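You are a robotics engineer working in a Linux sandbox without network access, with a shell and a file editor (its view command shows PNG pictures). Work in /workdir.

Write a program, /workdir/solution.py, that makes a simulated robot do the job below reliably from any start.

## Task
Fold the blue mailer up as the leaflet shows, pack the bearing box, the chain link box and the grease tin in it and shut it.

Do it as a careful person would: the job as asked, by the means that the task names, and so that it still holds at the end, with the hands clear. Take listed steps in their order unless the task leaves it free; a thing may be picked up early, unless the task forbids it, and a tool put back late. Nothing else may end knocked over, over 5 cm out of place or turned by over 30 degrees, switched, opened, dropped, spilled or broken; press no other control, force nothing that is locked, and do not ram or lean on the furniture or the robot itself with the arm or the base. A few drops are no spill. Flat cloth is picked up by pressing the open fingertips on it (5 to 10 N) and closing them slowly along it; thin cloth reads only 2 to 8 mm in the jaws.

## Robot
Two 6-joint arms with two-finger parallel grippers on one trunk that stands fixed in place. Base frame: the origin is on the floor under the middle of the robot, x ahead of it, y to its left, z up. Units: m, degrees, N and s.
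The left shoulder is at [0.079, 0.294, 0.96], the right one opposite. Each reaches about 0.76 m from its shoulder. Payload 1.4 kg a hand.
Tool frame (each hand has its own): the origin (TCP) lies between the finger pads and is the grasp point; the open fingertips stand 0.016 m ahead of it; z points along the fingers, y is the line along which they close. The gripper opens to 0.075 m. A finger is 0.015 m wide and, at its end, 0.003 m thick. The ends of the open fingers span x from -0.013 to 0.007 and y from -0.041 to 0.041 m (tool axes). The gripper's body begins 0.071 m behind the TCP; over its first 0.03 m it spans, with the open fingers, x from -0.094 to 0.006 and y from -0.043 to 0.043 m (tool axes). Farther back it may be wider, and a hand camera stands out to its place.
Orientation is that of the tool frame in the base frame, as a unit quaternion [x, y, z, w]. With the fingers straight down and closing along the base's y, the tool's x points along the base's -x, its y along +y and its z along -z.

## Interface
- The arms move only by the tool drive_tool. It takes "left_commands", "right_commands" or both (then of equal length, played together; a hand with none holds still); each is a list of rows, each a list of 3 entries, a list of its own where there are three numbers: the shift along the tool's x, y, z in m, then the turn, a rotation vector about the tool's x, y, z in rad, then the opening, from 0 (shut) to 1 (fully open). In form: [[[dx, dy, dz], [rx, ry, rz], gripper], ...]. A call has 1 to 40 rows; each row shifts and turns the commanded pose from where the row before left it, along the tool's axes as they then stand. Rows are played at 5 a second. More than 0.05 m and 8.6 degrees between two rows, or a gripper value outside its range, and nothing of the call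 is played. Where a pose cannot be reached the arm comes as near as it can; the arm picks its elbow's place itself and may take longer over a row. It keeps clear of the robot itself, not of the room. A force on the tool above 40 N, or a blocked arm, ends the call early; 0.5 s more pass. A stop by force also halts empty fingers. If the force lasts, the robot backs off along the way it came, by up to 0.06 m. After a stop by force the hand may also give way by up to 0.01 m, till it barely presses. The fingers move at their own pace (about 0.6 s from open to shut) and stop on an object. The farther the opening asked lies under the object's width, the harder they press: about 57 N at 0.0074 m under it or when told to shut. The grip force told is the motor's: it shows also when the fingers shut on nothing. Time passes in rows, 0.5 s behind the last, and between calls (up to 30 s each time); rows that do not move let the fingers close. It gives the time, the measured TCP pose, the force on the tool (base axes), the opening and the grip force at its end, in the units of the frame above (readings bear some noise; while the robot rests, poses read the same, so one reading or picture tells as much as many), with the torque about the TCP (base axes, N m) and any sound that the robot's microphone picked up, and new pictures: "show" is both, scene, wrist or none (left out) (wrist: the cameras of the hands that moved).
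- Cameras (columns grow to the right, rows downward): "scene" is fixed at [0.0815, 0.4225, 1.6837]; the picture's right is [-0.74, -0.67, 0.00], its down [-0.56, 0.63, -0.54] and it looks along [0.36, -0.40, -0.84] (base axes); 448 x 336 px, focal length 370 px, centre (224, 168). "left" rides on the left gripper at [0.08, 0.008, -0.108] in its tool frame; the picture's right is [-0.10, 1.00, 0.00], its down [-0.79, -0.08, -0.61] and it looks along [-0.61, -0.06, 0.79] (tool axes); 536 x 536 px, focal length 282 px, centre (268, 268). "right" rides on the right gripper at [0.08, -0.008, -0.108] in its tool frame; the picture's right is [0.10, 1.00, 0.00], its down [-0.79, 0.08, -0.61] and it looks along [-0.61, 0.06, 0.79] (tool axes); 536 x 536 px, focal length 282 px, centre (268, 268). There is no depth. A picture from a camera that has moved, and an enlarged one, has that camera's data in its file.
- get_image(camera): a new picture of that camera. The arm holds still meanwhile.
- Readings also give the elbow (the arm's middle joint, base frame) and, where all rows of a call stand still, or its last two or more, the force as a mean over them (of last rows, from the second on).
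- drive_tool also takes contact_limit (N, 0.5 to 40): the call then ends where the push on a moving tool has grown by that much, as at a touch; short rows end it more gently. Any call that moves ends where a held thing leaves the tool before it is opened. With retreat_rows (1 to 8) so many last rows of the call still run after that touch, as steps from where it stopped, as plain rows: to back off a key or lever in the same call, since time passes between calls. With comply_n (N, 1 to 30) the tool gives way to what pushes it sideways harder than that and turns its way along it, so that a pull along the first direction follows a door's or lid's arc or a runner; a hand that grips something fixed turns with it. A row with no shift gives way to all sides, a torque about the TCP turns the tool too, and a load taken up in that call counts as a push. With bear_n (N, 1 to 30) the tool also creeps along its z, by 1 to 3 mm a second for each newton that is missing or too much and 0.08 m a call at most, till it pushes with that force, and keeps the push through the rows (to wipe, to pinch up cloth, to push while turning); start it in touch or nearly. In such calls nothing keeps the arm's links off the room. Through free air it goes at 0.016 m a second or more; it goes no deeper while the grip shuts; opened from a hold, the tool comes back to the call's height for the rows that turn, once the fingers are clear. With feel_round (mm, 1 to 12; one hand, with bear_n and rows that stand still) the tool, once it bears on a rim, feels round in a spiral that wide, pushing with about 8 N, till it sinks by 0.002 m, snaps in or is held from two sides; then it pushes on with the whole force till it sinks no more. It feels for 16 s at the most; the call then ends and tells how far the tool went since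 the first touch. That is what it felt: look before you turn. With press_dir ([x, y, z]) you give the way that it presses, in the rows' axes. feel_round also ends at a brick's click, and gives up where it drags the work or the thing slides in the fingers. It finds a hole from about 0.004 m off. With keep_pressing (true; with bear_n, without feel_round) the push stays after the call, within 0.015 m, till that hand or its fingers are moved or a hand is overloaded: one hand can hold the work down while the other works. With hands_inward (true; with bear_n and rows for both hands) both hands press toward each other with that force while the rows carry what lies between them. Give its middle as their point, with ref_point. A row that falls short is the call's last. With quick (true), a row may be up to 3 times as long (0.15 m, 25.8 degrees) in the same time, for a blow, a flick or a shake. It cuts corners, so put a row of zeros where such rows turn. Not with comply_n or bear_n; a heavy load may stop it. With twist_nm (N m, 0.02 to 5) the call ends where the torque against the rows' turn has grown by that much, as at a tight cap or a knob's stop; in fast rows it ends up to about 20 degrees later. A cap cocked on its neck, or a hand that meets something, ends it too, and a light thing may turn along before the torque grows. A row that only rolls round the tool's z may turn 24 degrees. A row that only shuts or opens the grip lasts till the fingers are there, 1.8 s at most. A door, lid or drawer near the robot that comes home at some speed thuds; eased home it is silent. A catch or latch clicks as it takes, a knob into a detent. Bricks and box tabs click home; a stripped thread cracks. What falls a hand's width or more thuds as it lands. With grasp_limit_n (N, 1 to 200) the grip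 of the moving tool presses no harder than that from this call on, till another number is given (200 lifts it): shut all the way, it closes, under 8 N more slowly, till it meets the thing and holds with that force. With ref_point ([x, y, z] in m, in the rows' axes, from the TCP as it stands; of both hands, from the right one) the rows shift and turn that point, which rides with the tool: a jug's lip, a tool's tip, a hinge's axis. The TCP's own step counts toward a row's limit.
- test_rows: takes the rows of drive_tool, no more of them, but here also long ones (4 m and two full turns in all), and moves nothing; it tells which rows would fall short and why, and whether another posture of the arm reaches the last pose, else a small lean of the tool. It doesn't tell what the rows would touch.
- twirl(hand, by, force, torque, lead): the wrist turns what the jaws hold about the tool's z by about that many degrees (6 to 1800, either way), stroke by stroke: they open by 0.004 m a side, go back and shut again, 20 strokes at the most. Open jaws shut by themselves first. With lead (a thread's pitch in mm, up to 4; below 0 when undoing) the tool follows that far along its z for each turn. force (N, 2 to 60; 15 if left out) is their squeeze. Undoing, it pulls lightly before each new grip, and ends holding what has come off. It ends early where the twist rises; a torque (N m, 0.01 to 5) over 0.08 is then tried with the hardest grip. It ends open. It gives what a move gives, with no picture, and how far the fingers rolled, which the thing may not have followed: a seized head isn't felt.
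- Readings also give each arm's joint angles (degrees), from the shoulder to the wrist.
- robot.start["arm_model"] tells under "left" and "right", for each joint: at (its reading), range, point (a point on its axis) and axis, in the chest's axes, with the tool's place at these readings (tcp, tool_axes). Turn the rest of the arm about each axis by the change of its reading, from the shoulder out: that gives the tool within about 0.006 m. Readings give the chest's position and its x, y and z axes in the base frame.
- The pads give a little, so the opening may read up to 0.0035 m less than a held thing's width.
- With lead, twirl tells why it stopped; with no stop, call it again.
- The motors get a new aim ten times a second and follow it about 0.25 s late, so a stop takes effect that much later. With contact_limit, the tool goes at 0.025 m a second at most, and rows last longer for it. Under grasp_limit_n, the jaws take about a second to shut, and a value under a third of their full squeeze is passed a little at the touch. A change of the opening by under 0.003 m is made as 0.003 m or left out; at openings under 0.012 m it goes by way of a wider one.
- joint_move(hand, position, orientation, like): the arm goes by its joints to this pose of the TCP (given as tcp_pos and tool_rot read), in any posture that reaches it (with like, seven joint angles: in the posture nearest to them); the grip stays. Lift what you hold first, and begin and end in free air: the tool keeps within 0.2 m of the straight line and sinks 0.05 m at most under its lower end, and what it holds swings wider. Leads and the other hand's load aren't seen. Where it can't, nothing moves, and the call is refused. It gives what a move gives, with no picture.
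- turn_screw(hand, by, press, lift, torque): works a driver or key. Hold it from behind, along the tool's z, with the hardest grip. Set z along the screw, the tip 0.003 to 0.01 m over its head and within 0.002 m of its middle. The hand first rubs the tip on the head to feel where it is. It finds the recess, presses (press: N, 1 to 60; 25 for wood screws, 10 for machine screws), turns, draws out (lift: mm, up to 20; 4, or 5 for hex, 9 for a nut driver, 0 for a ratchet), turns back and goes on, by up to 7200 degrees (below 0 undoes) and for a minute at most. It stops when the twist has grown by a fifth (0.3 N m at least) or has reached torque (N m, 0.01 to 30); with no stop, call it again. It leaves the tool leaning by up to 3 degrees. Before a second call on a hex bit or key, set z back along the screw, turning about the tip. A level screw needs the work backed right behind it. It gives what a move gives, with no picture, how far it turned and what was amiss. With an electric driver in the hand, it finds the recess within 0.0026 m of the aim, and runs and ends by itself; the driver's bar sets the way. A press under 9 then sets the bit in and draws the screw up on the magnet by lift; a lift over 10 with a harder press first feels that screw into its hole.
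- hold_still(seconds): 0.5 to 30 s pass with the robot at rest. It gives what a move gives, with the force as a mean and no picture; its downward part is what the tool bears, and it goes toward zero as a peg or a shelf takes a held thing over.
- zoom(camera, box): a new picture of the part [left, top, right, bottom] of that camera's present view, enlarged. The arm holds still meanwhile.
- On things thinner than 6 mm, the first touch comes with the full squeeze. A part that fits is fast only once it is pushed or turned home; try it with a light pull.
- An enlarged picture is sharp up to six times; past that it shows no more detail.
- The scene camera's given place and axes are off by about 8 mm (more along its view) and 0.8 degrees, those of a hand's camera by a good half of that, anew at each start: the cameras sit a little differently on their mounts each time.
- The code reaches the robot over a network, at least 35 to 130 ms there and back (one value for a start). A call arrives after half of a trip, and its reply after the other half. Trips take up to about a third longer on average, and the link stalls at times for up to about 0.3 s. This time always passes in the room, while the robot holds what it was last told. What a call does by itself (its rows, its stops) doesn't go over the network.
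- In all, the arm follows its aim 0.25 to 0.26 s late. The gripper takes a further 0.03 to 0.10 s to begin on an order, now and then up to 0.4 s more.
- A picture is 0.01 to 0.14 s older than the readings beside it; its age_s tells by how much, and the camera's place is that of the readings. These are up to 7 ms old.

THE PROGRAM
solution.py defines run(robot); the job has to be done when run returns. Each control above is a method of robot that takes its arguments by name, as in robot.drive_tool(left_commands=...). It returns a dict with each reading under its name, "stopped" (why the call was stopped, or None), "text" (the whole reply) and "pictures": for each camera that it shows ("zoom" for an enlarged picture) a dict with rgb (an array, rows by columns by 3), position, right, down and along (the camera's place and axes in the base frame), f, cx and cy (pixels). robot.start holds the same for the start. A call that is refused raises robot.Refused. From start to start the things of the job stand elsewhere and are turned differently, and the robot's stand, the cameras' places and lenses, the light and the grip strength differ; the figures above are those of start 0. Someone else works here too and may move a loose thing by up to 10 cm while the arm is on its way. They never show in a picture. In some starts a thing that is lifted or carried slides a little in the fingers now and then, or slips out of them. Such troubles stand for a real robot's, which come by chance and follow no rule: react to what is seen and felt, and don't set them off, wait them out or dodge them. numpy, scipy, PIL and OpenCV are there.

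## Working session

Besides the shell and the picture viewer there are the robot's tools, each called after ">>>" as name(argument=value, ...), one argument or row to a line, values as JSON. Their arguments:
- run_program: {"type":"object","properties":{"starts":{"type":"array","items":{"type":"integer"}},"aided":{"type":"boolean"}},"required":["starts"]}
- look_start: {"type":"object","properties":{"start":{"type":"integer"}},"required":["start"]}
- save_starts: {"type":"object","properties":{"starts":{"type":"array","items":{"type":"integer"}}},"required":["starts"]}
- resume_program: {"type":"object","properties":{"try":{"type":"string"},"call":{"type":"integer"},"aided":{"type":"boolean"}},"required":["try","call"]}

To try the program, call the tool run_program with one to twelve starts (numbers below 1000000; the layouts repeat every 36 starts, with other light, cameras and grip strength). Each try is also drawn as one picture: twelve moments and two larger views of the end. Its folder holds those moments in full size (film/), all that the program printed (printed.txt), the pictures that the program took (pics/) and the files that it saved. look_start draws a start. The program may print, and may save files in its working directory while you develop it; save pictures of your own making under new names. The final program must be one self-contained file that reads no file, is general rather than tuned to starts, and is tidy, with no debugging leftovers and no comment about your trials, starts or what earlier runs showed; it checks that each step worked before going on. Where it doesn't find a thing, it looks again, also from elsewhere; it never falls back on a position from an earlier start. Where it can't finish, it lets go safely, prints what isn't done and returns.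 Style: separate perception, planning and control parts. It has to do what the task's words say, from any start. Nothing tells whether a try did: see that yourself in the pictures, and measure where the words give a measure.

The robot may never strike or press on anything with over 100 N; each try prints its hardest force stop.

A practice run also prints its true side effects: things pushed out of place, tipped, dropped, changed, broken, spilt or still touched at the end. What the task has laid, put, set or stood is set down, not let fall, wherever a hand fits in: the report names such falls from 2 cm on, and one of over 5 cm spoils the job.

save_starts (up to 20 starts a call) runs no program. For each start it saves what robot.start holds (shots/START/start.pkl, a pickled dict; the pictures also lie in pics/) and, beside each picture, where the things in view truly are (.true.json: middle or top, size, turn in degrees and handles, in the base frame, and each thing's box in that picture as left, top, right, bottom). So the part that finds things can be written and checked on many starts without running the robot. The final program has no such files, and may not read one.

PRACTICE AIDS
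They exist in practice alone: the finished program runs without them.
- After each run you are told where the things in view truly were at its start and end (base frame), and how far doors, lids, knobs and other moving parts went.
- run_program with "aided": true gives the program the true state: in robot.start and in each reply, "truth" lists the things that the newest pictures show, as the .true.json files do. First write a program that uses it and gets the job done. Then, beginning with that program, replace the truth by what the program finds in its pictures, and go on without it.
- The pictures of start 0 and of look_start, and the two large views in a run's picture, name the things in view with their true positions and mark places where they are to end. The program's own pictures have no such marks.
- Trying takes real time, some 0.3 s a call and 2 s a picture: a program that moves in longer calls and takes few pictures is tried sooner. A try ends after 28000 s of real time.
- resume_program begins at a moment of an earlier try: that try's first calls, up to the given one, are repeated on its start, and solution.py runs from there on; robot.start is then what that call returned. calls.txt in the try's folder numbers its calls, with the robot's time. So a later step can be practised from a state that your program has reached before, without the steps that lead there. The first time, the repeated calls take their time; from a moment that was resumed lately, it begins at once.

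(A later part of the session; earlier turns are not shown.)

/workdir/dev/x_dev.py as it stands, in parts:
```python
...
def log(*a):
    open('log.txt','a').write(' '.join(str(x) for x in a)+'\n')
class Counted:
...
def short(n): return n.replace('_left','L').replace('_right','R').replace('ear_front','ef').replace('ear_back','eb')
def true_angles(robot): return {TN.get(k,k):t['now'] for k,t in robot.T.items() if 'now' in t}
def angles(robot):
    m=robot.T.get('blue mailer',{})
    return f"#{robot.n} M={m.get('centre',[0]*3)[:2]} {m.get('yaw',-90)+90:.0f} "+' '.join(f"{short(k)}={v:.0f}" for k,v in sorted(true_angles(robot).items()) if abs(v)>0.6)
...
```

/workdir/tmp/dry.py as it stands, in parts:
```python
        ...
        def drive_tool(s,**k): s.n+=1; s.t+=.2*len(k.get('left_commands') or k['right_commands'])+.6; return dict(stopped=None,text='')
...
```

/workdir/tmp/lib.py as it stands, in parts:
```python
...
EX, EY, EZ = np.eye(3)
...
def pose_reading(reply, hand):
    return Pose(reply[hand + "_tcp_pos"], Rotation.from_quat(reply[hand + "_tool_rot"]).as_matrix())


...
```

```bash
cd /workdir; cat dev/e_strokes.py
```

```text
# =============================================================================
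# Planning: what the hands do
# =============================================================================

TIP = np.array([0, 0, 0.016])
SHOULDERS = {"left": np.array([0.06, 0.3, 0.96]), "right": np.array([0.06, -0.3, 0.96])}
PARKED = np.radians([-35, 0, 95, 80, 90, 0])
BENCH_FRONT = 0.34


def bench_place(x, y, yaw):
    return Pose([x, y, BENCH + CARD], turn(EZ, yaw))


# Where the mailer has to stand for the arms to reach each of its parts.
WALL_PLACES = {"back": bench_place(0.375, 0.23, 14), "front": bench_place(0.42, 0.232, -5)}
EAR_PLACES = dict.fromkeys([("back", 1), ("front", 1), ("front", -1)], bench_place(0.365, 0.235, 4)) | {
    ("back", -1): bench_place(0.41, 0.222, -26)}
SIDE_PLACES = {1: bench_place(0.372, 0.232, -3), -1: bench_place(0.372, 0.232, -3)}


def at(R, point, tool_point=TIP):
    """The tool pose that has this point of the tool at that place."""
    return Pose(np.asarray(point) - R @ tool_point, R)


def leaning(hand, point, lean, swing=0.0, roll=0.0):
    """Fingers down, rolled, then leant away from the shoulder or, by swing, to a side of that."""
    return turn(EZ, heading(point - SHOULDERS[hand]) + swing) @ turn(EY, -lean) @ turn(EZ, roll) @ DOWN


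def any_attitude(hand, point, chance):
    ahead, aside, roll = chance.uniform([-15, -35, -100], [55, 35, 100])
    swing = heading([ahead, aside])
    return leaning(hand, point, np.hypot(ahead, aside), swing, roll - swing)


def leading_corner(R, way=-EZ):
    """The point of the shut fingertips that, going this way, meets a face first."""
    return TIP + np.clip(8 * way @ R, -1, 1) * [0.0055, 0.0028, 0]


def survey_postures(model, hand, blank, count, chance):
    """Postures that look at the flat blank and together tell most about the arm's errors."""
    postures = []
    for _ in range(3000):
        point = blank.p + chance.uniform([-0.15, -0.2, 0.07], [0.12, 0.15, 0.18])
        R = any_attitude(hand, point, chance)
        camera, sight = Pose(point, R) @ model.mount.p, R @ unit([-0.33, 0, 0.9])
        if sight[2] > -0.65 or camera[2] < 0.86 or camera[0] < 0.24 or point[0] < 0.28 or point[1] < -0.03:
            continue
        if np.linalg.norm(camera + sight * (blank.p[2] - camera[2]) / sight[2] - blank @ [0.03, 0, 0]) > 0.11:
            continue
        q, miss = model.solve(Pose(point, R), model.chain.home, margin=np.radians(8))
        if miss < 1e-4 and room_clearance(arm_spheres(model, q, FULL_GAP)).min() > 0.025:
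            postures.append(q)
            if len(postures) == 50:
                break
    weights = np.diag([2000] * 3 + [300] * 3)
    lessons = [weights @ model.camera_jacobian(q, np.zeros(6)) * ArmModel.SPREAD for q in postures]
    known, chosen = np.eye(30), []
    for _ in range(min(count, len(postures))):
        k = int(np.argmax([np.linalg.slogdet(known + lesson.T @ lesson)[1] for lesson in lessons]))
        known += lessons[k].T @ lessons[k]
        lessons.pop(k)
        chosen.append(postures.pop(k))
    return sorted(chosen, key=lambda q: q[5])


def viewing_posture(model, hand, view, mailer, names, space, chance):
    """A posture from which this hand's camera tells most about the mailer's place and these creases."""
    target = np.mean([mailer.panels[name] @ PANELS[name].outline.mean(0) for name in [*names, "floor"]], 0)
    options = []
    for _ in range(300):
        R = any_attitude(hand, target, chance)
        camera = target - R @ unit([-0.6, 0, 0.8]) * chance.uniform(0.2, 0.33)
        q = find_posture(model, at(R, camera, model.mount.p))
        if q is None or joint_margin(model, q) < 5:
            continue
        spheres = arm_spheres(model, q, 0.0)
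        if space.clearance(spheres) < 0.02:
            continue
        there = view.taken_from(model.camera(q), np.vstack([spheres, space.other]))
        edges = EdgeSet(there, there.pose, mailer)
        rates = pixel_rates(mailer, names, edges.owners, edges.points, edges.slope) * np.r_[0.1, 0.1, [1] * (len(names) + 1)]
        options.append((np.trace(np.linalg.inv(rates.T @ rates + 10 * np.eye(len(names) + 3))), len(options), q))
        if len(options) == 14:
            break
    return min(options)[2] if options else None


def bracing(push, lift):
    return np.r_[-0.8 * push[:2], lift]


def drag_steps(pose, spot, force, start, goal):
    path = np.array([start.toward(goal, k) @ spot for k in np.linspace(0, 1, 7)])
    return [Step(pose.shifted(b - path[0]), force=force * (0.6 * (b - a) / (np.linalg.norm(b - a) + 2e-4) - EZ))
            for a, b in zip(path, path[1:])]


def drag_spots(hand, mailer):
    """Flat parts of the mailer, in mm, on which this hand may press to slide it."""
    side = 1 if hand == "left" else -1
    spots = [(20, 125), (0, 125), (40, 125), (0, 70)] if mailer.angles["back"] < 20 else [(0, 185), (20, 185), (38, 185), (30, 150)]
    return [(x, side * y) for x, y in spots]


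def press_stroke(hand, spot, attitude, force, mailer, gap=0.0, push=None, goal=None):
    """The fingertips press on a flat part of the mailer, to bear a push or to drag it to a goal."""
    point = mailer.pose @ spot
    R = leaning(hand, point, *attitude)
    down = at(R, point, leading_corner(R))
    parts = {"approach": [Step(down.shifted(0.05 * EZ), gap=gap), Step(down.shifted(0.008 * EZ))],
             "press": [Step(down, speed=0.02), Step(down, force=-force / 2 * EZ), Step(down, force=-force * EZ)]}
    if push is not None:
        parts["brace"] = [Step(down, force=bracing(push, -force))]
    if goal is not None:
        parts["drag"] = drag_steps(down, spot, force, mailer.pose, goal)
    parts["approach"][0].fits = goal is None and point[0] > BENCH_FRONT or goal is not None and (goal @ spot)[0] > BENCH_FRONT
    return Stroke(**parts)


def press_designs(hand, spots, force, gap=0.0, **more):
    """With a gap, both fingertips have to touch, so the hand is not rolled."""
    attitudes = [(lean, swing, 0) for lean in (0, 15, 28, 40, 50) for swing in (0, -25, 25, -50, 50, -80, 80)]
    if not gap:
        attitudes += [(lean, swing, roll) for lean, swing, _ in attitudes if lean for roll in (-45, 45, -90, 90)]
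    attitudes.sort(key=lambda a: a[0] + abs(a[1]) / 4 + abs(a[1] + a[2]) / 6)
    return [partial(press_stroke, hand, np.r_[spot, 0] * MM, attitude, force, gap=gap, **more)
            for spot in spots for attitude in attitudes]


class Swing:
    """Polar coordinates about a crease, at some distance along it."""

    def __init__(self, mailer, name, along=0.0):
        hinge, self.axis = mailer.crease(name)
        self.up = mailer.panels[PANELS[name].parent].R[:, 2]
        self.out = np.cross(self.up, self.axis)
        self.centre = hinge + along * self.axis

    def radial(self, angle):
        return np.cos(np.radians(angle)) * self.out + np.sin(np.radians(angle)) * self.up

    def point(self, angle, radius, ahead=0.0):
        return self.centre + radius * self.radial(angle) + ahead * self.radial(angle + 90)


def pusher(way, lean, tilt, flip):
    """Orientation of shut fingers that push along a level way with their flat side, and
    their foremost corner. They point ahead by tilt, and sideways, off the robot, by lean."""
    side = np.cross(EZ, way)
    side *= np.sign(side @ [1, 0.3, 0])
    z = unit(side * np.sin(np.radians(lean)) - EZ * np.cos(np.radians(lean)) + way * np.tan(np.radians(tilt)))
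    x = np.cross(way, z)
    R = tool_axes(z, x * np.sign(x @ side) * flip)
    return R, np.array([leading_corner(R)[0], 0.003 * np.sign(R[:, 1] @ way), TIP[2]])


def rest_angle(overbend):
    return 0.57 * (overbend - 10)


def lift_stroke(name, along, length, path, lean, flip, mailer):
    """Takes a flap up off the bench by friction, the fingers pushing on its edge as they rise,
    and tips it over along a path of bends."""
    R, corner = pusher(-Swing(mailer, name, along).out, lean, -4, flip)

    def step(shape, beyond, under, force=0.0, down=0.0, **more):
        swing = Swing(mailer.bent(shape), name, along)
        radial = swing.radial(shape[name])
        point = swing.point(shape[name], length + beyond) - under * (radial if radial @ R[:, 1] * corner[1] > 0 else EZ)
        return Step(at(R, point, corner), force=-force * radial - down * EZ, **more)

    def rising(bends):
        angle = sum(bends.get(crease, 0) for crease in lineage(name))
        under, force = np.interp(angle, (48, 80), (0.0015, 0.012)), np.interp(angle, (40, 75), (6, 0))
        return step(bends, -0.004, under, force, speed=0.008 + min(angle, 90) / 1800, bends=bends)

    flat, rest = {name: 0}, {crease: rest_angle(top) for crease, top in path[-1].items()}
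    back = [{crease: top + k * (rest[crease] - top) for crease, top in path[-1].items()} for k in (0.25, 0.5, 0.75, 1)]
    clear = step(rest | {name: rest[name] - 10}, 0.014, 0, bends=rest)
    return Stroke(
        handled=tuple(panel for crease in path[-1] for panel in carried_by(crease)),
        approach=[step(flat, 0.005, -0.04, gap=0.0), step(flat, 0.005, -0.006)],
        touch=[step(flat, 0.005, 0.002, speed=0.015)] + [step(flat, 0.005, 0.0025, down=4)] * 3
        + [step(flat, -0.004, 0.0025, 9, down=3, speed=0.01)] * 2 + [step(flat, -0.004, 0.0025, 7.5, down=1.5)] * 2,
        work=[step(flat, -0.004, 0.0015, 7, speed=0.002)] + [rising({name: a}) for a in range(3, 43, 3)]
        + [rising(bends) for bends in path],
        leave=[step(bends, -0.004, 0.008, bends=bends) for bends in back] + [clear, Step(clear.pose.shifted(0.025 * EZ))])


def ear_lifts(wall):
    ear = sided("ear_" + wall, 1)
    return [partial(lift_stroke, ear, -0.005 if wall == "back" else 0.005, 0.0525,
                    [{ear: angle} for angle in range(48, 112, 7)], 0, flip) for flip in (-1, 1)]


def curled(side, outer, roll):
    """The bends of a side wall whose inner half is rolled over by this angle."""
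    return {sided("outer", side): outer, sided("inner", side): roll / 2}


def side_lifts(side):
    path = [curled(side, 0, roll) for roll in range(48, 105, 7)]
    return [partial(lift_stroke, sided("inner", side), 0.0, 0.0608, path, lean, flip)
            for lean in (0, 10, 18) for flip in (1, -1)]


def side_panels(side):
    return tuple(sided(name, side) for name in ("outer", "top", "inner", "ear_front", "ear_back"))


def raise_side_stroke(side, along, lean, flip, mailer):
    """Shut fingers get behind the lifted inner wall and raise the outer wall by it."""
    outer, inner = sided("outer", side), sided("inner", side)
    wall = Swing(mailer, outer, side * along)

    def step(angle, roll, behind=0.0, force=0.0):
        bends, direction = curled(side, angle, roll), angle + roll
        R, corner = pusher(-wall.out, lean, 22, flip)
        edge = Swing(mailer.bent(bends), inner, side * along).point(roll / 2, 0.0608, -CARD / 2)
        face = max(direction, 83)
        point = edge - 0.025 * wall.radial(face) - behind * wall.radial(face + 90)
        return Step(at(R, point, corner), force=force * wall.radial(direction + 90), bends=bends)

    now, rolled = mailer.angles[outer], 2 * mailer.angles[inner]
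    roll, rest = max(rolled + 12, 56), max(rolled, 32)
    start, clear = step(now, rolled, 0.012), step(46, rest, 0.015)
    return Stroke(
        handled=side_panels(side),
        approach=[Step(start.pose.shifted(0.04 * EZ), gap=0.0), start],
        work=[step(now, r, force=1) for r in np.linspace(rolled, roll, 3)]
        + [step(angle, roll, force=1.5) for angle in np.linspace(now, 92, 10)[1:]],
        leave=[step(92 - 46 * k, roll + k * (rest - roll)) for k in np.linspace(0.2, 1, 5)]
        + [clear, Step(clear.pose.shifted(0.04 * EZ))])


def roll_stroke(side, along, lean, flip, mailer):
    """Astride the half raised side, one finger backs the outer wall while the other rolls the
    inner one over the ears and down; then the two pinch its tabs home."""
    outer, inner = sided("outer", side), sided("inner", side)
    wall = Swing(mailer, outer, side * along)

    def astride(angle, roll, radius, tilt, gap, behind=0.0, **more):
        """The outer fingertip is behind the outer wall, at this radius."""
        R, corner = pusher(-wall.out, lean, tilt, flip)
        corner[1] = -np.sign(corner[1]) * gap / 2
        return Step(at(R, wall.point(angle, radius, -CARD / 2 - behind), corner), gap=gap,
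                    bends=curled(side, angle, roll), **more)

    def sweeping(angle, roll, behind=0.0, **more):
        """The inner fingertip is on the back of the inner wall; the hand opens as the wall rises."""
        tilt, gap, reach = (np.interp(angle, (45, 75, 90), values)
                            for values in ((22, 36, 44), (0.02, 0.046, 0.046), (0.036, 0.032, 0.028)))
        R, corner = pusher(-wall.out, lean, tilt, flip)
        corner[1] = np.sign(corner[1]) * (gap / 2 + 0.002)
        bends = curled(side, angle, roll)
        point = Swing(mailer.bent(bends), inner, side * along).point(roll / 2, reach, -CARD / 2 - behind)
        return Step(at(R, point, corner), gap=gap, bends=bends, **more)

    now, rolled = mailer.angles[outer], 2 * mailer.angles[inner]
    roll, start = max(rolled, 62), sweeping(now, rolled, 0.014)
    sweep = [sweeping(now, (rolled + roll) / 2)] + [sweeping(angle, roll, force=-1.5 * wall.out)
                                                    for angle in np.linspace(now, 90, 7)]
    rolling = [astride(90, max(roll, r), radius * MM, tilt, gap * MM, force=-2 * EZ, speed=0.02)
               for r, radius, tilt, gap in ((75, 50, 35, 44), (90, 48, 25, 41), (115, 45, 10, 37),
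                                            (140, 38, 3, 30), (160, 28, 0, 21))]
    last = astride(90, 180, 0.022, 0, 0.01)
    return Stroke(
        handled=side_panels(side),
        approach=[Step(start.pose.shifted(0.02 * (wall.out + EZ)), gap=start.gap), start],
        sweep=sweep, work=rolling[:2], work2=rolling[2:],
        pinch=[last] + [Step(last.pose, gap=0.0)] * 15,
        leave=[Step(last.pose, gap=0.026)] * 4 + [Step(last.pose @ Pose(-0.06 * EZ), bends=last.bends)])


def side_designs(stroke, side):
    return [partial(stroke, side, along, lean, flip)
            for along in (-0.01, -0.018) for lean in (26, 32, 20, 38) for flip in (-1, 1)]


UPRIGHT = 87.5


def brace_stroke(side, out, lean, flip, mailer):
    """The open fingertips press on the top edges of two folded ears, so far out from the walls,
    and draw them together, which holds the front and the back wall upright."""
    ears = [sided("ear_front", side), sided("ear_back", side)]
    goal = {"front": UPRIGHT, "back": UPRIGHT} | dict.fromkeys(ears, 93)
    height = np.interp(out, (0.0271, 0.0525), (0.1152, 0.101))

    def step(share, force=0.0, **more):
        bends = {name: mailer.angles[name] + share * (angle - mailer.angles[name]) for name, angle in goal.items()}
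        front, back = (mailer.bent(bends).panels[ear] @ [x, side * (0.0899 + out), -CARD / 2]
                       for ear, x in zip(ears, (-height, height)))
        y = flip * unit(back - front)
        z = mailer.pose.R @ turn(EX, -side * lean) @ -EZ
        R = tool_axes(z - y * (z @ y), np.cross(y, z))
        gap = np.linalg.norm(back - front) - 0.006
        step = Step(at(R, (front + back) / 2), gap=gap, bends=bends,
                    force=mailer.pose.R @ [0, -0.22 * side * force, -force], **more)
        step.fits = gap < FULL_GAP
        return step

    start = step(0)
    return Stroke(
        handled=tuple(ears),
        approach=[Step(start.pose.shifted(0.035 * EZ), gap=start.gap), Step(start.pose.shifted(0.008 * EZ))],
        press=[step(0, speed=0.015), step(0, 4), step(0, 8), step(0, 12)],
        work=[step(share, 16) for share in np.linspace(0, 1, 9)[1:]])


def brace_designs(side):
    return [partial(brace_stroke, side, out, lean, flip)
            for out in (0.034, 0.038, 0.042) for lean in (18, 24) for flip in (-1, 1)]


def carry_stroke(wall, slant, flip, path, mailer):
    """Pinches the wall's left ear and turns the wall by it, there and back to where it will rest.

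    path: the ear's angle for some angles of the wall, from the lowest to the highest."""
    ear, outward = sided("ear_" + wall, 1), 1 if wall == "back" else -1
    now, ear_now, top = mailer.angles[wall], mailer.angles[ear], path[-1][0]
    spot = np.array([outward * (HALF_DEPTH + 0.034 + slant * 0.00022), 0.128, -CARD / 2])
    grip = Pose(spot, tool_axes(turn(EZ, -outward * slant) @ -EY, flip * outward * EX))

    def held(angle, ear_angle=None, **more):
        bends = {wall: angle, ear: np.interp(angle, *zip(*path)) if ear_angle is None else ear_angle}
        return Step(mailer.bent(bends).panels[ear] @ grip, bends=bends, **more)

    def bearing(angle):
        return held(angle, force=-np.interp(angle, (100, 160), (2, 5)) * EZ)

    def off(step, distance):
        return step.pose.shifted(distance * mailer.bent(step.bends).panels[ear].R[:, 1])

    lowest = np.clip(path[0][0], now, now + 10)
    rest = np.clip(rest_angle(top), lowest, 88)
    first, start, last = held(lowest), held(now, ear_now), held(rest)
    start.pose.R = first.pose.R
    gap = 0.018 + 0.0007 * (abs(first.bends[ear] - ear_now) + lowest - now)
    angles = np.linspace(lowest, top, 2 + int(top - lowest) // 8)[1:]
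    ears = [ear for _, ear in path]
    ear_rest = np.clip(max(ear_now, rest_angle(max(ears))), None, min(ears) + 30)
    return Stroke(
        handled=(ear,),
        approach=[Step(off(start, 0.052), gap=gap), Step(off(start, 0.038))],
        grasp=[Step(start.pose), Step(first.pose, gap=0.006, bends=first.bends), Step(first.pose, gap=0.0)],
        work=[bearing(a) for a in angles],
        back=[bearing(a) for a in angles[-2::-1] if a > rest + 3] + [last],
        release=[Step(last.pose, gap=0.024)] * 3,
        leave=[Step(off(last, 0.015) @ Pose(-0.03 * EZ), bends={wall: rest, ear: ear_rest})])


def carry_plans(wall):
    """Groups of ways to turn a wall by its ear, those that take it farthest first, with how far."""
    def group(slants, flip, paths):
        return paths[0][-1][0], [partial(carry_stroke, wall, slant, flip, path) for path in paths for slant in slants]

    if wall == "front":
        return [group((41, 37, 45), 1, [((0, ear), (60, 28), (85, 0), (105, -18), (120, -25)) for ear in (35, 48)])]
    over = ((75, 25), (90, 8), (110, -12), (130, -25), (165, -33))
    return [group((39, 42, 36, 46), 1, [((low, ear), *over) for low in (46, 52) for ear in (32, 38, 26)]),
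            group((36, 32, 28), -1, [((30, ear), (60, 65), (top, 60)) for top in (95, 88) for ear in (60, 70, 80)]),
            group((0, -5, -10), -1, [((0, ear), (20, 80), (top, 80)) for top in (62, 55) for ear in (50, 60, 70)])]


def tip_over_stroke(name, along, length, top, tilt, flip, mailer):
    """Gets behind the edge of a flap that stands off the bench, and pushes it over."""
    swing, now = Swing(mailer, name, along), mailer.angles[name]
    R, corner = pusher(-swing.out, 0, tilt, flip)
    rest = rest_angle(top)

    def step(angle, beyond=0.0, force=0.0, bend=None):
        under_edge = swing.point(min(angle, 90), length) + beyond * swing.out - 0.013 * EZ
        point = under_edge if angle < 90 else swing.point(angle, length - 0.013, -CARD / 2)
        return Step(at(R, point, corner), force=force * swing.radial(angle + 90), bends={name: bend or angle})

    first, clear = step(now, 0.014), step(min(rest, 90) - 18, 0.006, bend=rest)
    return Stroke(
        approach=[Step(first.pose.shifted(0.04 * EZ), gap=0.0), first],
        work=[step(a, force=a / 60) for a in np.linspace(now, top, 2 + int(top - now) // 9)],
        leave=[step(a, bend=max(a, rest)) for a in np.linspace(top, min(rest, 90) - 10, 8)[1:]]
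        + [clear, Step(clear.pose.shifted(0.035 * EZ))])


def push_stroke(name, along, radius, top, lever, first, last, mailer):
    """Pushes a flap round with the fingertips, and lets it spring back.

    lever: no part of the fingers may touch it nearer to its crease than this;
    first and last: the tool's orientations at the two ends of the push, in the mailer's frame."""
    swing, now = Swing(mailer, name, along), mailer.angles[name]
    rest = max(now, rest_angle(top))
    extent = (PANELS[name].outline - PANELS[name].hinge) @ PANELS[name].axis - along

    def step(angle, behind=0.0, force=0.0):
        R = mailer.pose.R @ Pose(R=first).toward(Pose(R=last), np.clip((angle - now) / (top - now), 0, 1)).R
        way = swing.radial(angle + 90)
        step = Step(at(R, swing.point(angle, radius, -CARD / 2 - behind), leading_corner(R, way)),
                    force=force * way, bends={name: angle if force or behind > 0.01 else max(angle, rest)})
        centres, radii = step.pose @ HAND_SPHERES[:, :3] - swing.centre, HAND_SPHERES[:, 3]
        out, height = centres @ swing.radial(angle), centres @ swing.axis
        facing = (out > 0) & (out < radius + 0.012) & (height > extent.min() - radii / 2) & (height < extent.max() + radii / 2)
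        allowed = np.where(out < lever, 0.0, 0.004) - behind / 2
        step.fits = not np.any(facing & (centres @ way + radii + CARD / 2 > allowed))
        return step

    start, clear = step(now, 0.013), step(rest - 5, 0.008)
    return Stroke(
        handled=(name,),
        approach=[Step(start.pose @ Pose(-0.055 * EZ), gap=0.0), start],
        work=[step(a, force=0.3 + a / 150) for a in np.linspace(now, top, 2 + int(top - now) // 12)],
        leave=[step(a) for a in np.linspace(top, rest, 6)[1:]] + [clear, Step(clear.pose @ Pose(-0.06 * EZ))])


ATTITUDES = [turn(EZ, bearing) @ turn(EY, -lean) @ turn(EZ, roll) @ DOWN
             for lean, bearings in ((0, 1), (15, 6), (30, 12), (42, 16), (54, 18))
             for bearing in np.arange(bearings) * 360 / bearings for roll in range(0, 360, 30)]


def steered_designs(model, mailer, design, space_at):
    """Fills in the two orientations of a design: pairs, near to each other, that suit its two ends."""
    firsts, lasts = [], []
    for R in ATTITUDES:
        stroke = design(R, R, mailer)
        work = stroke.parts["work"]
        for suited, steps in ((firsts, [work[0], *stroke.parts["approach"]]), (lasts, work[-1:])):
            end = Stroke(stroke.handled, end=steps)
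            end.rate(model, space_at, 3.0)
            if end.merit > 3.0:
                suited.append((min(end.merit, 16), R, end.postures[0]))
    pairs = sorted(product(firsts, lasts), key=lambda pair: (
        6 * np.abs(pair[0][2] - pair[1][2]).sum() - min(pair[0][0], pair[1][0])))
    return [partial(design, first[1], last[1]) for first, last in pairs[:80]]
```

```bash
cd /workdir; cat dev/g_job.py dev/x_dev.py dev/e27.py dev/e28.py dev/e24.py; cat dev/mk.sh tmp/d.sh dev/show.sh dev/lib.sh tmp/h.py tmp/dry.py tmp/see.py
```

```text
# =============================================================================
# The job
# =============================================================================

class Job:
    def __init__(self, robot):
        self.body = Body(robot)
        self.arms = self.body.arms
        self.mailer = None
        self.chance = np.random.default_rng(0)

    # ---- moving about ----

    def space(self, hand):
        return Space(self.mailer.cloud(), self.arms[other(hand)].spheres())

    def go(self, hand, posture, gap=None, rest=1):
        """Takes an arm through free space to a posture."""
        arm = self.arms[hand]
        route = find_route(arm.model, arm.aim, posture, max(arm.gap, gap or 0.0), self.space(hand))
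        self.body.follow({hand: arm.joint_track(route, gap)}, rest=rest)
        if rest > 2:
            arm.learn_lag()

    def let_go(self, hand):
        """Takes the pressure off a hand that holds the mailer down, and lifts it."""
        arm = self.arms[hand]
        if arm.force.any():
            pose = arm.goal()
            self.body.move(hand, [Step(pose, force=arm.force / 2), Step(pose), Step(pose.shifted(0.04 * EZ))], rest=4)

    def park(self, hand):
        self.let_go(hand)
        self.go(hand, PARKED)

    def plan(self, hand, designs, others=np.zeros((0, 4))):
        stroke = choose_stroke(self.arms[hand].model, self.mailer, designs, spaces(self.mailer, others))
        if stroke is None:
            raise JobFailed(f"the {hand} hand has no room to work")
        logplan(hand, stroke)
        return stroke

    def hold_down(self, hand, spots, force, work):
        """Presses the mailer on the bench, out of the way of the other hand's stroke."""
        arm = self.arms[hand]
        states = {tuple(step.bends.items()) for step in work.steps() if step.bends}
        card = np.vstack([self.mailer.bent(dict(bends)).cloud() for bends in states | {()}])
        space = Space(card, work.swept())
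        push = max((step.force for step in work.steps()), key=lambda force: np.linalg.norm(force[:2]))
        if arm.force.any() and not push[:2].any() and space.clearance(arm.spheres(), touching=True) > 0.002:
            return
        stroke = choose_stroke(arm.model, self.mailer, press_designs(hand, spots, force, 0.06, push=push), lambda *_: space)
        if stroke is None:
            raise JobFailed(f"the {hand} hand has no room to hold the mailer down")
        log('hold', hand, stroke.design.args[1:3], '%.1f' % stroke.merit)
        self.let_go(hand)
        if sphere_distances(stroke.swept(), self.arms[other(hand)].spheres()).min() < 0.03:
            self.park(other(hand))
        self.go(hand, stroke.postures[0], 0.06)
        self.body.move(hand, stroke.parts["approach"], rest=2)
        self.body.settle(hand, 0.005)
        self.body.move(hand, stroke.parts["press"])

    def prepare(self, hand, stroke, watch):
        """Goes to the stroke's beginning, looks again, and fits the stroke to the mailer as it then stands."""
        self.let_go(hand)
        self.go(hand, stroke.postures[0], stroke.steps()[0].gap, rest=4)
        self.observe({name: 3 for name in watch}, [hand], insist=False)
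        return stroke.design(self.mailer)

    def play(self, hand, stroke, *parts, **options):
        """Does these parts of a stroke, or all of them."""
        for name in parts or stroke.parts:
            steps = stroke.parts[name]
            self.body.move(hand, steps, rest={"leave": 4, "approach": 2}.get(name, 1), grasp_limit_n=stroke.grips.get(name, 25), **options)
            if name == "approach":
                self.body.settle(hand)
            self.mailer = self.mailer.bent(next((step.bends for step in steps[::-1] if step.bends), {}))
            if name not in ('approach', 'release', 'leave'): log('   ', name, err(self.body, hand))
            if getattr(self,'snaps',0): snap(self,hand,'s%03d%s'%(self.body.robot.n,name)); save('k%d'%self.body.robot.n,self)

    def perform(self, hand, stroke, watch):
        self.play(hand, self.prepare(hand, stroke, watch))
        self.observe(watch, mover=hand)

    # ---- the flat blank ----

    def calibrate(self):
        blank = locate_flat_blank([View(p) for p in self.body.reply["pictures"].values()], BENCH + CARD)
        self.mailer = Mailer(blank)
        calibration = Calibration({hand: arm.model for hand, arm in self.arms.items()}, BENCH + CARD)
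        calibration.new_stay(blank)
        for hand in HANDS:
            arm, views = self.arms[hand], []
            self.park(other(hand))
            for posture in survey_postures(arm.model, hand, self.mailer.pose, 8, self.chance):
                self.go(hand, posture, FULL_GAP, rest=4)
                views.append(self.body.look(hand))
                fit = fit_flat_blank(views[-1], calibration.blank().inverse() @ views[-1].pose)
                if fit is None:
                    log('nofit')
                    continue
                calibration.add(hand, arm.q.copy(), arm.way.copy(), *fit)
                calibration.solve()
                self.mailer = Mailer(calibration.blank())
            tips = find_fingertips(views, arm.model.mount)
            if tips is not None:
                calibration.tips[hand] = views[0], tips
            log(hand, tips is not None, np.round(calibration.solve(), 1))
        self.mailer = Mailer(calibration.blank())

    def observe(self, spread=None, hands=HANDS, mover=None, insist=True):
        """Fits the mailer to new pictures; while it is in doubt, the mover looks from elsewhere."""
        spread = {name: 2.5 for name, angle in self.mailer.angles.items() if abs(angle) > 5} | (spread or {})
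        views = {hand: self.body.look(hand) for hand in hands}
        for attempt in range(3):
            seen = track_mailer(list(views.values()), self.mailer, spread)
            if seen.unsure(spread) and mover:
                wide = {name: 40 for name in seen.unsure(spread) if spread.get(name, 0) > 6}
                seen = max(seen, track_mailer(list(views.values()), self.mailer, spread | wide), key=lambda s: s.merit)
            unsure = seen.unsure(spread)
            if attempt == 0:
                unsure += [name for name in spread if name not in unsure
                           and abs(seen.mailer.angles[name] - self.mailer.angles[name]) > 5 + spread[name]]
            report(self, list(views.values()), seen, spread)
            if not unsure or mover is None or attempt == 2:
                break
            posture = viewing_posture(self.arms[mover].model, mover, views[mover], self.mailer,
                                      [name for name in unsure if name != "floor"], self.space(mover), self.chance)
            if posture is not None:
                self.go(mover, posture, rest=4)
                views[attempt] = self.body.look(mover)
        if insist or "floor" not in unsure:
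            self.mailer = seen.mailer

    def drag(self, goal):
        """Both hands press on the mailer and slide it to the goal."""
        strokes, taken = {}, np.zeros((0, 4))
        for hand in HANDS[::-1]:
            strokes[hand] = self.plan(hand, press_designs(hand, drag_spots(hand, self.mailer), 8, goal=goal), taken)
            taken = strokes[hand].spheres[0]
        for hand in HANDS:
            self.let_go(hand)
        for hand, stroke in strokes.items():
            self.go(hand, stroke.postures[0], 0.0, rest=4)
        self.observe()
        for part in ("approach", "press"):
            self.body.move_both({hand: stroke.design(self.mailer).parts[part] for hand, stroke in strokes.items()})
        for _ in range(4):
            distance, angle = self.mailer.pose.gap(goal)
            if distance < 0.004 and angle < 1.5:
                break
            self.body.move_both({hand: drag_steps(self.arms[hand].goal(), stroke.design.args[1], 8, self.mailer.pose, goal)
                                 for hand, stroke in strokes.items()}, rest=3)
            self.mailer = self.mailer.placed(goal)
            self.observe()
        for hand in HANDS:
            self.let_go(hand)

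    def place(self, goal):
        for _ in range(4):
            distance, angle = self.mailer.pose.gap(goal)
            if distance < 0.01 and angle < 3:
                return
            self.drag(self.mailer.pose.toward(goal, min(1.0, 35 / max(angle, 1))))
        raise JobFailed("the mailer would not slide into place")

    # ---- the front and the back wall ----

    def lift_ear(self, wall):
        ear, outward = sided("ear_" + wall, 1), 1 if wall == "back" else -1
        stroke = self.plan("left", ear_lifts(wall))
        self.hold_down("right", [(x, -185) for x in (16 * outward, 0, 16)], 14, stroke)
        self.perform("left", stroke, {ear: 15})

    def first_feasible(self, hand, groups, enough=4.0):
        """The best stroke of the first group of designs that has one with enough margin, or None."""
        space_at = spaces(self.mailer)
        for designs in groups:
            stroke = choose_stroke(self.arms[hand].model, self.mailer, designs, space_at)
            if stroke is not None and stroke.merit > enough:
                logplan(hand, stroke)
                return stroke
        raise JobFailed(f"the {hand} hand has no room to work")

    def steered(self, hand, design):
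        return steered_designs(self.arms[hand].model, self.mailer, design, spaces(self.mailer))

    def raise_wall(self, wall):
        ear = sided("ear_" + wall, 1)
        self.place(WALL_PLACES[wall])
        for _ in range(8):
            now, ear_now = self.mailer.angles[wall], self.mailer.angles[ear]
            if now > 76:
                return
            if now < 12 and ear_now < 25:
                self.lift_ear(wall)
                continue
            if wall == "front" and now > 35 and ear_now < 22:
                groups = [[partial(tip_over_stroke, wall, along, 0.0626, 168, tilt, flip)
                           for tilt in (8, 16) for flip in (1, -1)] for along in (-0.03, 0.02)]
            else:
                groups = [designs for top, designs in carry_plans(wall) if rest_angle(top) > now - 5]
            stroke = self.first_feasible("left", groups)
            self.hold_down("right", [(0, -190), (16, -190)], 14, stroke)
            self.perform("left", stroke, {wall: 8, ear: 15, sided("ear_" + wall, -1): 6})
            save('w%d' % self.body.robot.n, self)
        raise JobFailed(f"the {wall} wall would not stand up")

    def fold_ear(self, wall, side):
        ear, hand = sided("ear_" + wall, side), HANDS[side < 0]
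        for _ in range(3):
            self.place(EAR_PLACES[wall, side])
            down = -np.sign(self.mailer.crease(ear)[1][2])
            stroke = self.first_feasible(hand, (
                self.steered(hand, partial(push_stroke, ear, down * lower, 0.044, 140, 0.03))
                for lower in (0.012, 0.0, -0.005)))
            self.hold_down(other(hand), [(x, -190 * side) for x in (0, 16, 32)], 14, stroke)
            self.perform(hand, stroke, {wall: 4, ear: 15})
            if self.mailer.angles[ear] > 58:
                return
        raise JobFailed(f"the {ear} would not fold in")

    # ---- the side walls ----

    def raise_side(self, side):
        hand, (outer, inner) = HANDS[side < 0], curled(side, 0, 0)
        spots = [(x, -y * side) for y in (25, 40, 55) for x in (0, -8)]
        for _ in range(6):
            if self.mailer.angles[outer] > 35:
                return
            designs = side_designs(raise_side_stroke, side) if self.mailer.angles[inner] > 10 else side_lifts(side)
            stroke = self.first_feasible(hand, [designs])
            self.hold_down(other(hand), spots, 14, stroke)
            self.perform(hand, stroke, {outer: 10, inner: 10, sided("ear_back", side): 8})
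            save('s%d' % self.body.robot.n, self)
        raise JobFailed(f"the {outer} wall would not rise")

    def close_side(self, side):
        hand, helper = HANDS[side < 0], HANDS[side > 0]
        for each in HANDS:
            self.let_go(each)
        brace = self.first_feasible(helper, [brace_designs(-side)])
        brace = self.prepare(helper, brace, brace.steps()[-1].bends)
        self.play(helper, brace, "approach", "press")
        self.roll(side, brace)

    def roll(self, side, brace):
        hand, helper = HANDS[side < 0], HANDS[side > 0]
        roll = self.plan(hand, side_designs(roll_stroke, side), self.arms[helper].spheres())
        roll = self.prepare(hand, roll, curled(side, 0, 0))
        self.play(hand, roll, "approach", "sweep", lean=False)
        self.play(helper, brace, "work", lean=False)
        self.play(hand, roll, "work", "work2", "pinch", lean=False)
import pickle, time, os, sys, types, traceback
np.set_printoptions(precision=4, suppress=True, linewidth=200)
def log(*a):
    open('log.txt','a').write(' '.join(str(x) for x in a)+'\n')
class Counted:
    def __init__(s,robot,n=0): s._r=robot; s.n=n; s.start=robot.start; s.Refused=robot.Refused; s.T={}; s.t=0; s._up(robot.start); s.A=true_angles(s); s.M=None
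    def _up(s,r):
        s.t=r.get('time_s',s.t)
        if r.get('truth'): s.T=s.T|{t['name'].replace('blue mailer ',''):t for t in r['truth']}
    def __getattr__(s,k):
        if k.startswith('_'): raise AttributeError(k)
        f=getattr(s._r,k)
        def g(**kw):
            s.n+=1; r=f(**kw)
            if k=='drive_tool' and r.get('truth'): s.T={}
            s._up(r)
            if k=='drive_tool':
                A=true_angles(s); ch=[f"{short(n)}={v:.0f}" for n,v in sorted(A.items()) if abs(v-s.A.get(n,v))>2.5]
                s.A|={n:v for n,v in A.items() if abs(v-s.A.get(n,999))>2.5}
                m=s.T.get('blue mailer')
                if m and (s.M is None or np.abs((np.r_[m['centre'],m['yaw']/400,m['tilt']/400]-s.M)).max()>.0035):
                    s.M=np.r_[m['centre'],m['yaw']/400,m['tilt']/400]; ch.append(f"M={m['centre']} {m['yaw']+90} t{m['tilt']}")
                if ch: log(f'      #{s.n}',*ch)
            snd=[l for l in r.get('text','').split('\n') if 'sound' in l.lower() or 'click' in l.lower()]
            if snd: log('   SOUND',s.n,snd,[k for k in r if 'sound' in k or 'hear' in k])
            return r
        return g
TN={'front wall':'front','back wall':'back','lid':'lid','tuck flap':'tuck'}
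for _s in ('left','right'):
    for _a,_b in (('front ear','ear_front'),('back ear','ear_back'),('outer wall','outer'),('wall top','top'),('inner wall','inner'),('lid wing','wing')): TN[_s+' '+_a]=_b+'_'+_s
def short(n): return n.replace('_left','L').replace('_right','R').replace('ear_front','ef').replace('ear_back','eb')
def true_angles(robot): return {TN.get(k,k):t['now'] for k,t in robot.T.items() if 'now' in t}
def angles(robot):
    m=robot.T.get('blue mailer',{})
    return f"#{robot.n} M={m.get('centre',[0]*3)[:2]} {m.get('yaw',-90)+90:.0f} "+' '.join(f"{short(k)}={v:.0f}" for k,v in sorted(true_angles(robot).items()) if abs(v)>0.6)
def logplan(hand,s):
    f=lambda a:('z%s x%s'%(np.round(a[:,2],1),np.round(a[:,0],1)) if a.ndim==2 else str(np.round(a,3))) if isinstance(a,np.ndarray) else str(round(a,3) if isinstance(a,float) else '' if isinstance(a,list) else a)
    log('plan',hand,s.design.func.__name__,' '.join(map(f,s.design.args)).replace('  ',' ').replace('. ',' '),'m%.0f'%s.merit)
def err(body,h):
    a=body.arms[h]; return f"err {np.round((a.pose().p-a.goal().p)*1e3).astype(int)} F {np.round(body.reply[h+'_force']).astype(int)}"
def report(job,views,seen,spread):
    r=job.body.robot; M=seen.mailer; T=true_angles(r)
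    log(f"  see#{r.n}",np.round(M.pose.p[:2],3),'%.1f'%heading(M.pose.R[:,0]),'s%.2f/%d'%(seen.share(),len(seen.shown)),*[f"{short(n)}={M.angles[n]:.0f}"+(f"({T[n]:.0f})" if abs(T.get(n,M.angles[n])-M.angles[n])>2 else '') for n in spread if spread[n]>3 or abs(T.get(n,M.angles[n])-M.angles[n])>2],seen.unsure(spread) or '')
    _reg(); pickle.dump(([(dict(rgb=v.rgb,f=v.f,cx=v.centre[0],cy=v.centre[1]),v.pose.p,v.pose.R,v.blockers,v.slack) for v in views],M.pose.p,M.pose.R,M.angles,r.T),open(f'see{r.n:03d}.pkl','wb'))
def _reg():
    m=types.ModuleType('<run_path>'); m.__dict__.update(globals()); sys.modules['<run_path>']=m
def save(name,job):
    _reg(); body=job.body; r,rep=body.robot,body.reply; body.robot=None; body.reply=None
    pickle.dump((job,r.n),open(name+'.pkl','wb')); body.robot,body.reply=r,rep; log('CHECKPOINT',name,r.n,'t',r.t)
def load(path,robot):
    _reg(); job,n=pickle.load(open('/workdir/runs/'+path+'.pkl','rb')); job.body.robot=Counted(robot,n); job.body.reply=robot.start
    for a in job.arms.values(): a.__dict__.setdefault('trim',np.zeros((2,6)))
    job.mailer=job.mailer.bent({})
    job.__dict__.setdefault('chance',np.random.default_rng(0))
    return job
def guarded(f):
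    def run(robot):
        try: f(robot)
        except Exception as e: log("EXC",repr(e)[:600],[(f.name,f.lineno) for f in traceback.extract_tb(e.__traceback__)][2:])
    return run
def snap(job,hand,name,size=150):
    v=job.body.look(hand); a=job.arms[hand]
    u=v.project((a.pose()@TIP)[None])[0] if not isinstance(v.project((a.pose()@TIP)[None]),tuple) else v.project((a.pose()@TIP)[None])[0][0]
    x,y=int(u[0]),int(u[1]); im=np.pad(v.rgb,((size,size),(size,size),(0,0)))[y:y+2*size,x:x+2*size]
    cv2.imwrite(name+'.png',cv2.resize(im[...,::-1].astype('u1'),(400,400),interpolation=cv2.INTER_CUBIC))
    log('snap',name,angles(job.body.robot),'tip',np.round(job.mailer.pose.inverse()@(a.pose()@TIP)*1e3,1),err(job.body,hand))
@guarded
def run(robot):
    job=Job(Counted(robot))
    job.calibrate()
    save('a',job)
    for wall in ('back','front'):
        job.raise_wall(wall)
    save('b',job)
    for wall,side in EAR_PLACES:
        job.fold_ear(wall,side)
    save('c',job)
    job.place(SIDE_PLACES[-1])
    save('d3',job)
    job.raise_side(-1)
    job.snaps=1
    job.brace_walls(1)
    save('d4',job)
    job.roll_side(-1)
    save('d5',job)
@guarded
def run(robot):
    job=load('051_start0/d4',robot)
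    job.let_go('left')
    job.mailer=job.mailer.bent(dict(front=77,back=77,ear_front_left=72,ear_back_left=72,outer_right=36))
    job.observe(dict(front=5,back=5,outer_right=8,inner_right=4,ear_front_left=5,ear_back_left=5),mover='left')
    job.close_side(-1)
@guarded
def run(robot):
    r=Counted(robot,353)
    R=pose_reading(robot.start,'right').R; dn=R.T@-EZ
    def do(name,rows,h='right',**k):
        p=r.drive_tool(**{h+'_commands':rows},**k); T=true_angles(r)
        log(name,*[f"{short(n)}={T.get(n,0):.1f}" for n in ('front','back','outer_right','top_right','inner_right','ear_front_right')],'gap %.1f'%(p['right_finger_gap']*1e3),p['right_finger_force'],p['right_force'],p['right_tcp_pos'][2],p['stopped'] or '')
        return p
    z=lambda g,d=(0,0,0):[list(map(float,d)),[0,0,0],g/75]
    def pic(n):
        cv2.imwrite(n+'.png',r.zoom(camera='right',box=[200,130,400,330])['pictures']['zoom']['rgb'][...,::-1]); log(angles(r))
    do('ease',[z(0,-dn*.005)]*10)
    do('o13',[z(13)]*6)
    do('o20',[z(20)]*6)
    do('o30',[z(30)]*10)
    pic('a')
    do('up',[z(30,(0,0,-.01))]*7+[z(30)]*4)
    cv2.imwrite('b.png',r.get_image(camera='right')['pictures']['right']['rgb'][...,::-1])
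    log(angles(r))
cd /workdir; cat dev/[a-w]_*.py dev/x_dev.py "$@" > solution.py; python3 -m py_compile solution.py
# dry-run then build
cd /workdir; sh dev/lib.sh; cat > tmp/t2.py <<EOF
from dry import *
use('$1'); lib.load=lambda p,r:dry(getjob(p)); lib.run(None)
EOF
cd tmp; python3 t2.py 2>&1 | tail -${2:-6} | cut -c1-220; cd ..; sh dev/mk.sh dev/$1
cd /workdir; n=$(ls runs | tail -1 | cut -c1-3); for d in runs/${n}_*; do echo "== $d"; cut -c1-${1:-260} $d/log.txt | grep -v "${2:-^@@@}"; grep -v '^$' $d/printed.txt | tail -3; done
cd /workdir; cat dev/[a-w]_*.py > tmp/lib.py
import sys,pickle,types
sys.path.insert(0,'/workdir/tmp')
import lib
from lib import *
np.set_printoptions(precision=4, suppress=True, linewidth=200)
sys.modules['<run_path>']=lib
lib.log=print
def getjob(p):
    j=pickle.load(open("/workdir/runs/"+p+".pkl","rb"))[0]; j.mailer=j.mailer.bent({}); return j
from h import *
import lib
def dry(job):
    for a in job.arms.values(): a.__dict__.setdefault('trim',np.zeros((2,6)))
    job.__dict__.setdefault('chance',np.random.default_rng(0))
    class R:
        n=0; T={}; t=0
        def drive_tool(s,**k): s.n+=1; s.t+=.2*len(k.get('left_commands') or k['right_commands'])+.6; return dict(stopped=None,text='')
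    job.body.robot=R(); job.body.reply={'left_force':0,'right_force':0}
    lib.Job.observe=lambda *a,**k:None; lib.Body.settle=lambda *a,**k:None; lib.Arm.learn_lag=lambda *a:None
    lib.save=lambda *a:None; lib.err=lambda *a:''; lib.angles=lambda *a:''; lib.guarded=lambda f:f
    lib.log=lambda *a: None if str(a[0]).startswith('  ') else print(*a)
    return job
lib.guarded=lambda f:f
exec('def logplan'+open('/workdir/dev/x_dev.py').read().split('def logplan')[1].split('def err')[0],lib.__dict__)
def use(f): exec(open('/workdir/dev/'+f).read(),lib.__dict__)
def why(job,hand,design,others=np.zeros((0,4)),thr=14):
    model=job.arms[hand].model; s=design(job.mailer); q=None; gap=0; bends={}; out=[]
    for part,steps in s.parts.items():
      for k,st in enumerate(steps):
        q2=find_posture(model,st.pose,q)
        if q2 is None:
            qq,miss=model.solve(st.pose,q if q is not None else np.r_[0,.6,1.5,1,1.5,0]); out.append(f'{part}{k}:IK{np.degrees(qq).round().astype(int).tolist()}'); q=qq; continue
        q=q2; gap=gap if st.gap is None else st.gap; bends=st.bends or bends
        S=arm_spheres(model,q,gap); B=job.mailer.bent(bends); n=len(HAND_SPHERES)
        best=min(((cKDTree(B.panels[nm]@p.cloud).query(S[FINGER_END:,:3])[0]-.0015-S[FINGER_END:,3]).min(),nm,int((cKDTree(B.panels[nm]@p.cloud).query(S[FINGER_END:,:3])[0]-S[FINGER_END:,3]).argmin())+FINGER_END) for nm,p in PANELS.items() if nm not in s.handled)
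        nm=lambda i:str((HAND_SPHERES[i,:3]*1e3).round().astype(int).tolist()).replace(' ','') if i<n else f'link{i-n}'
        rc=room_clearance(S); rc[:FINGER_END]=3*rc[:FINGER_END]+.012
        lim=np.degrees(np.minimum(q-model.chain.limits[:,0],model.chain.limits[:,1]-q)); lim[2]=(np.degrees(q[2])-22)/1.5
        oc=sphere_distances(S,others)-Space.ARM_MARGIN
        c=[(best[0]*1e3+6,best[1]+nm(best[2])),(rc.min()*1e3+6,'room'+nm(rc.argmin())),(lim.min(),f'j{lim.argmin()}'),(oc.min()*1e3+6,'arm'+nm(oc.argmin()))]
        out+=[f'{part}{k}:{w}={v:.0f}' for v,w in c if v<thr]
    seen=set(); out=[o for o in out if not (o.split(':')[1] in seen or seen.add(o.split(':')[1]))]
    print(design.args,' '.join(out))
lib.snap=lambda *a:None
from h import *
import glob,time
exec(open('/workdir/dev/x_dev.py').read().split("TN=")[1].join(["TN=",""]).split("def angles")[0])
def loadsee(f):
    V,p,R,A,T=pickle.load(open(f,'rb'))
    views=[View(v[0],Pose(v[1],v[2]),*v[3:]) for v in V]
    return views,Mailer(Pose(p,R),A),dict.fromkeys(A,0)|{TN.get(k,k):t['now'] for k,t in T.items() if 'now' in t}
def draw(views,mailers,out,scale=1):
    ims=[]
    for v in views:
        im=cv2.resize(v.rgb[...,::-1].astype('u1'),None,fx=scale,fy=scale,interpolation=cv2.INTER_CUBIC)
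        for M,c in zip(mailers,((0,255,0),(0,255,255))):
            e=EdgeSet(v,v.pose,M); ok=e.support()
            for p,o in zip(e.pixels,ok): cv2.circle(im,(int((p[0]+.5)*scale),int((p[1]+.5)*scale)),1,c if o else (0,0,255),-1)
        ims.append(im)
    cv2.imwrite(out,np.hstack(ims))
```

```bash
cd /workdir; cat runs/058_start0/log.txt | cut -c1-200 | tail -12; tail -8 runs/058_start0/calls.txt | cut -c1-160; cat > dev/e29.py <<'EOF'
@guarded
def run(robot):
    r=Counted(robot,360)
    R=pose_reading(robot.start,'right').R; dn=R.T@-EZ
    def do(name,rows,h='right',**k):
        p=r.drive_tool(**{h+'_commands':rows},**k); T=true_angles(r)
        log(name,*[f"{short(n)}={T.get(n,0):.1f}" for n in ('front','back','outer_right','top_right','inner_right','ear_front_right')],'gap %.1f'%(p['right_finger_gap']*1e3),p['right_force'],p['right_tcp_pos'],p['stopped'] or '')
        return p
    z=lambda g,d=(0,0,0):[list(map(float,d)),[0,0,0],g/75]
    def pic(n):
        cv2.imwrite(n+'.png',r.zoom(camera='right',box=[200,130,400,330])['pictures']['zoom']['rgb'][...,::-1]); log(angles(r))
    log(list(robot.start))
    do('shut',[z(0)]*8)
    pic('a')
    do('fw',[z(0,R.T@np.array([.01,0,0]))]*3+[z(0)]*2)
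    p=do('down',[z(0,dn*.003)]*20,contact_limit=8)
    pic('b')
    for k in range(5):
        p=do('press',[z(0,dn*.001)]*3+[z(0)]*2)
    log(p['text'])
    pic('c')
    do('up',[z(0,-dn*.005)]*8+[z(0)]*3)
    pic('d')
EOF
sh dev/mk.sh dev/e29.py
```

```text
      #354 M=[0.385, 0.239, 0.741] -1.0 t0
ease front=83.0 back=84.9 outerR=89.9 topR=77.6 innerR=102.7 efR=89.5 gap 9.0 22.3 [-0.9, 2.2, 9.6] 0.768 
o13 front=82.9 back=84.5 outerR=89.7 topR=76.6 innerR=102.6 efR=89.5 gap 13.1 2.0 [0.4, 0.1, 6.8] 0.7653 
o20 front=82.9 back=84.4 outerR=89.7 topR=76.6 innerR=102.6 efR=89.5 gap 20.0 0.1 [-0.5, -0.1, 7.3] 0.7653 
      #357 efL=134
o30 front=82.9 back=84.4 outerR=89.7 topR=76.6 innerR=102.6 efR=89.5 gap 29.9 0.0 [-0.9, -2.8, 7.9] 0.7649 
#358 M=[0.385, 0.241] 0 back=84 ebL=107 efL=134 efR=90 front=83 innerR=103 outerR=90 topR=77
      #359 ebL=85 efL=79 M=[0.39, 0.224, 0.741] 2.0 t0
up front=82.9 back=0.0 outerR=89.6 topR=76.5 innerR=102.6 efR=89.5 gap 29.9 0.0 [1.8, 3.7, -0.3] 0.7919 
#360 M=[0.39, 0.224] 2 ebL=85 efL=79 efR=90 front=83 innerR=103 outerR=90 topR=76
353 830.2 s zoom
354 832.8 s drive_tool
355 834.9 s drive_tool
356 836.9 s drive_tool
357 839.7 s drive_tool
358 839.8 s zoom
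359 842.7 s drive_tool
360 842.8 s get_image
```

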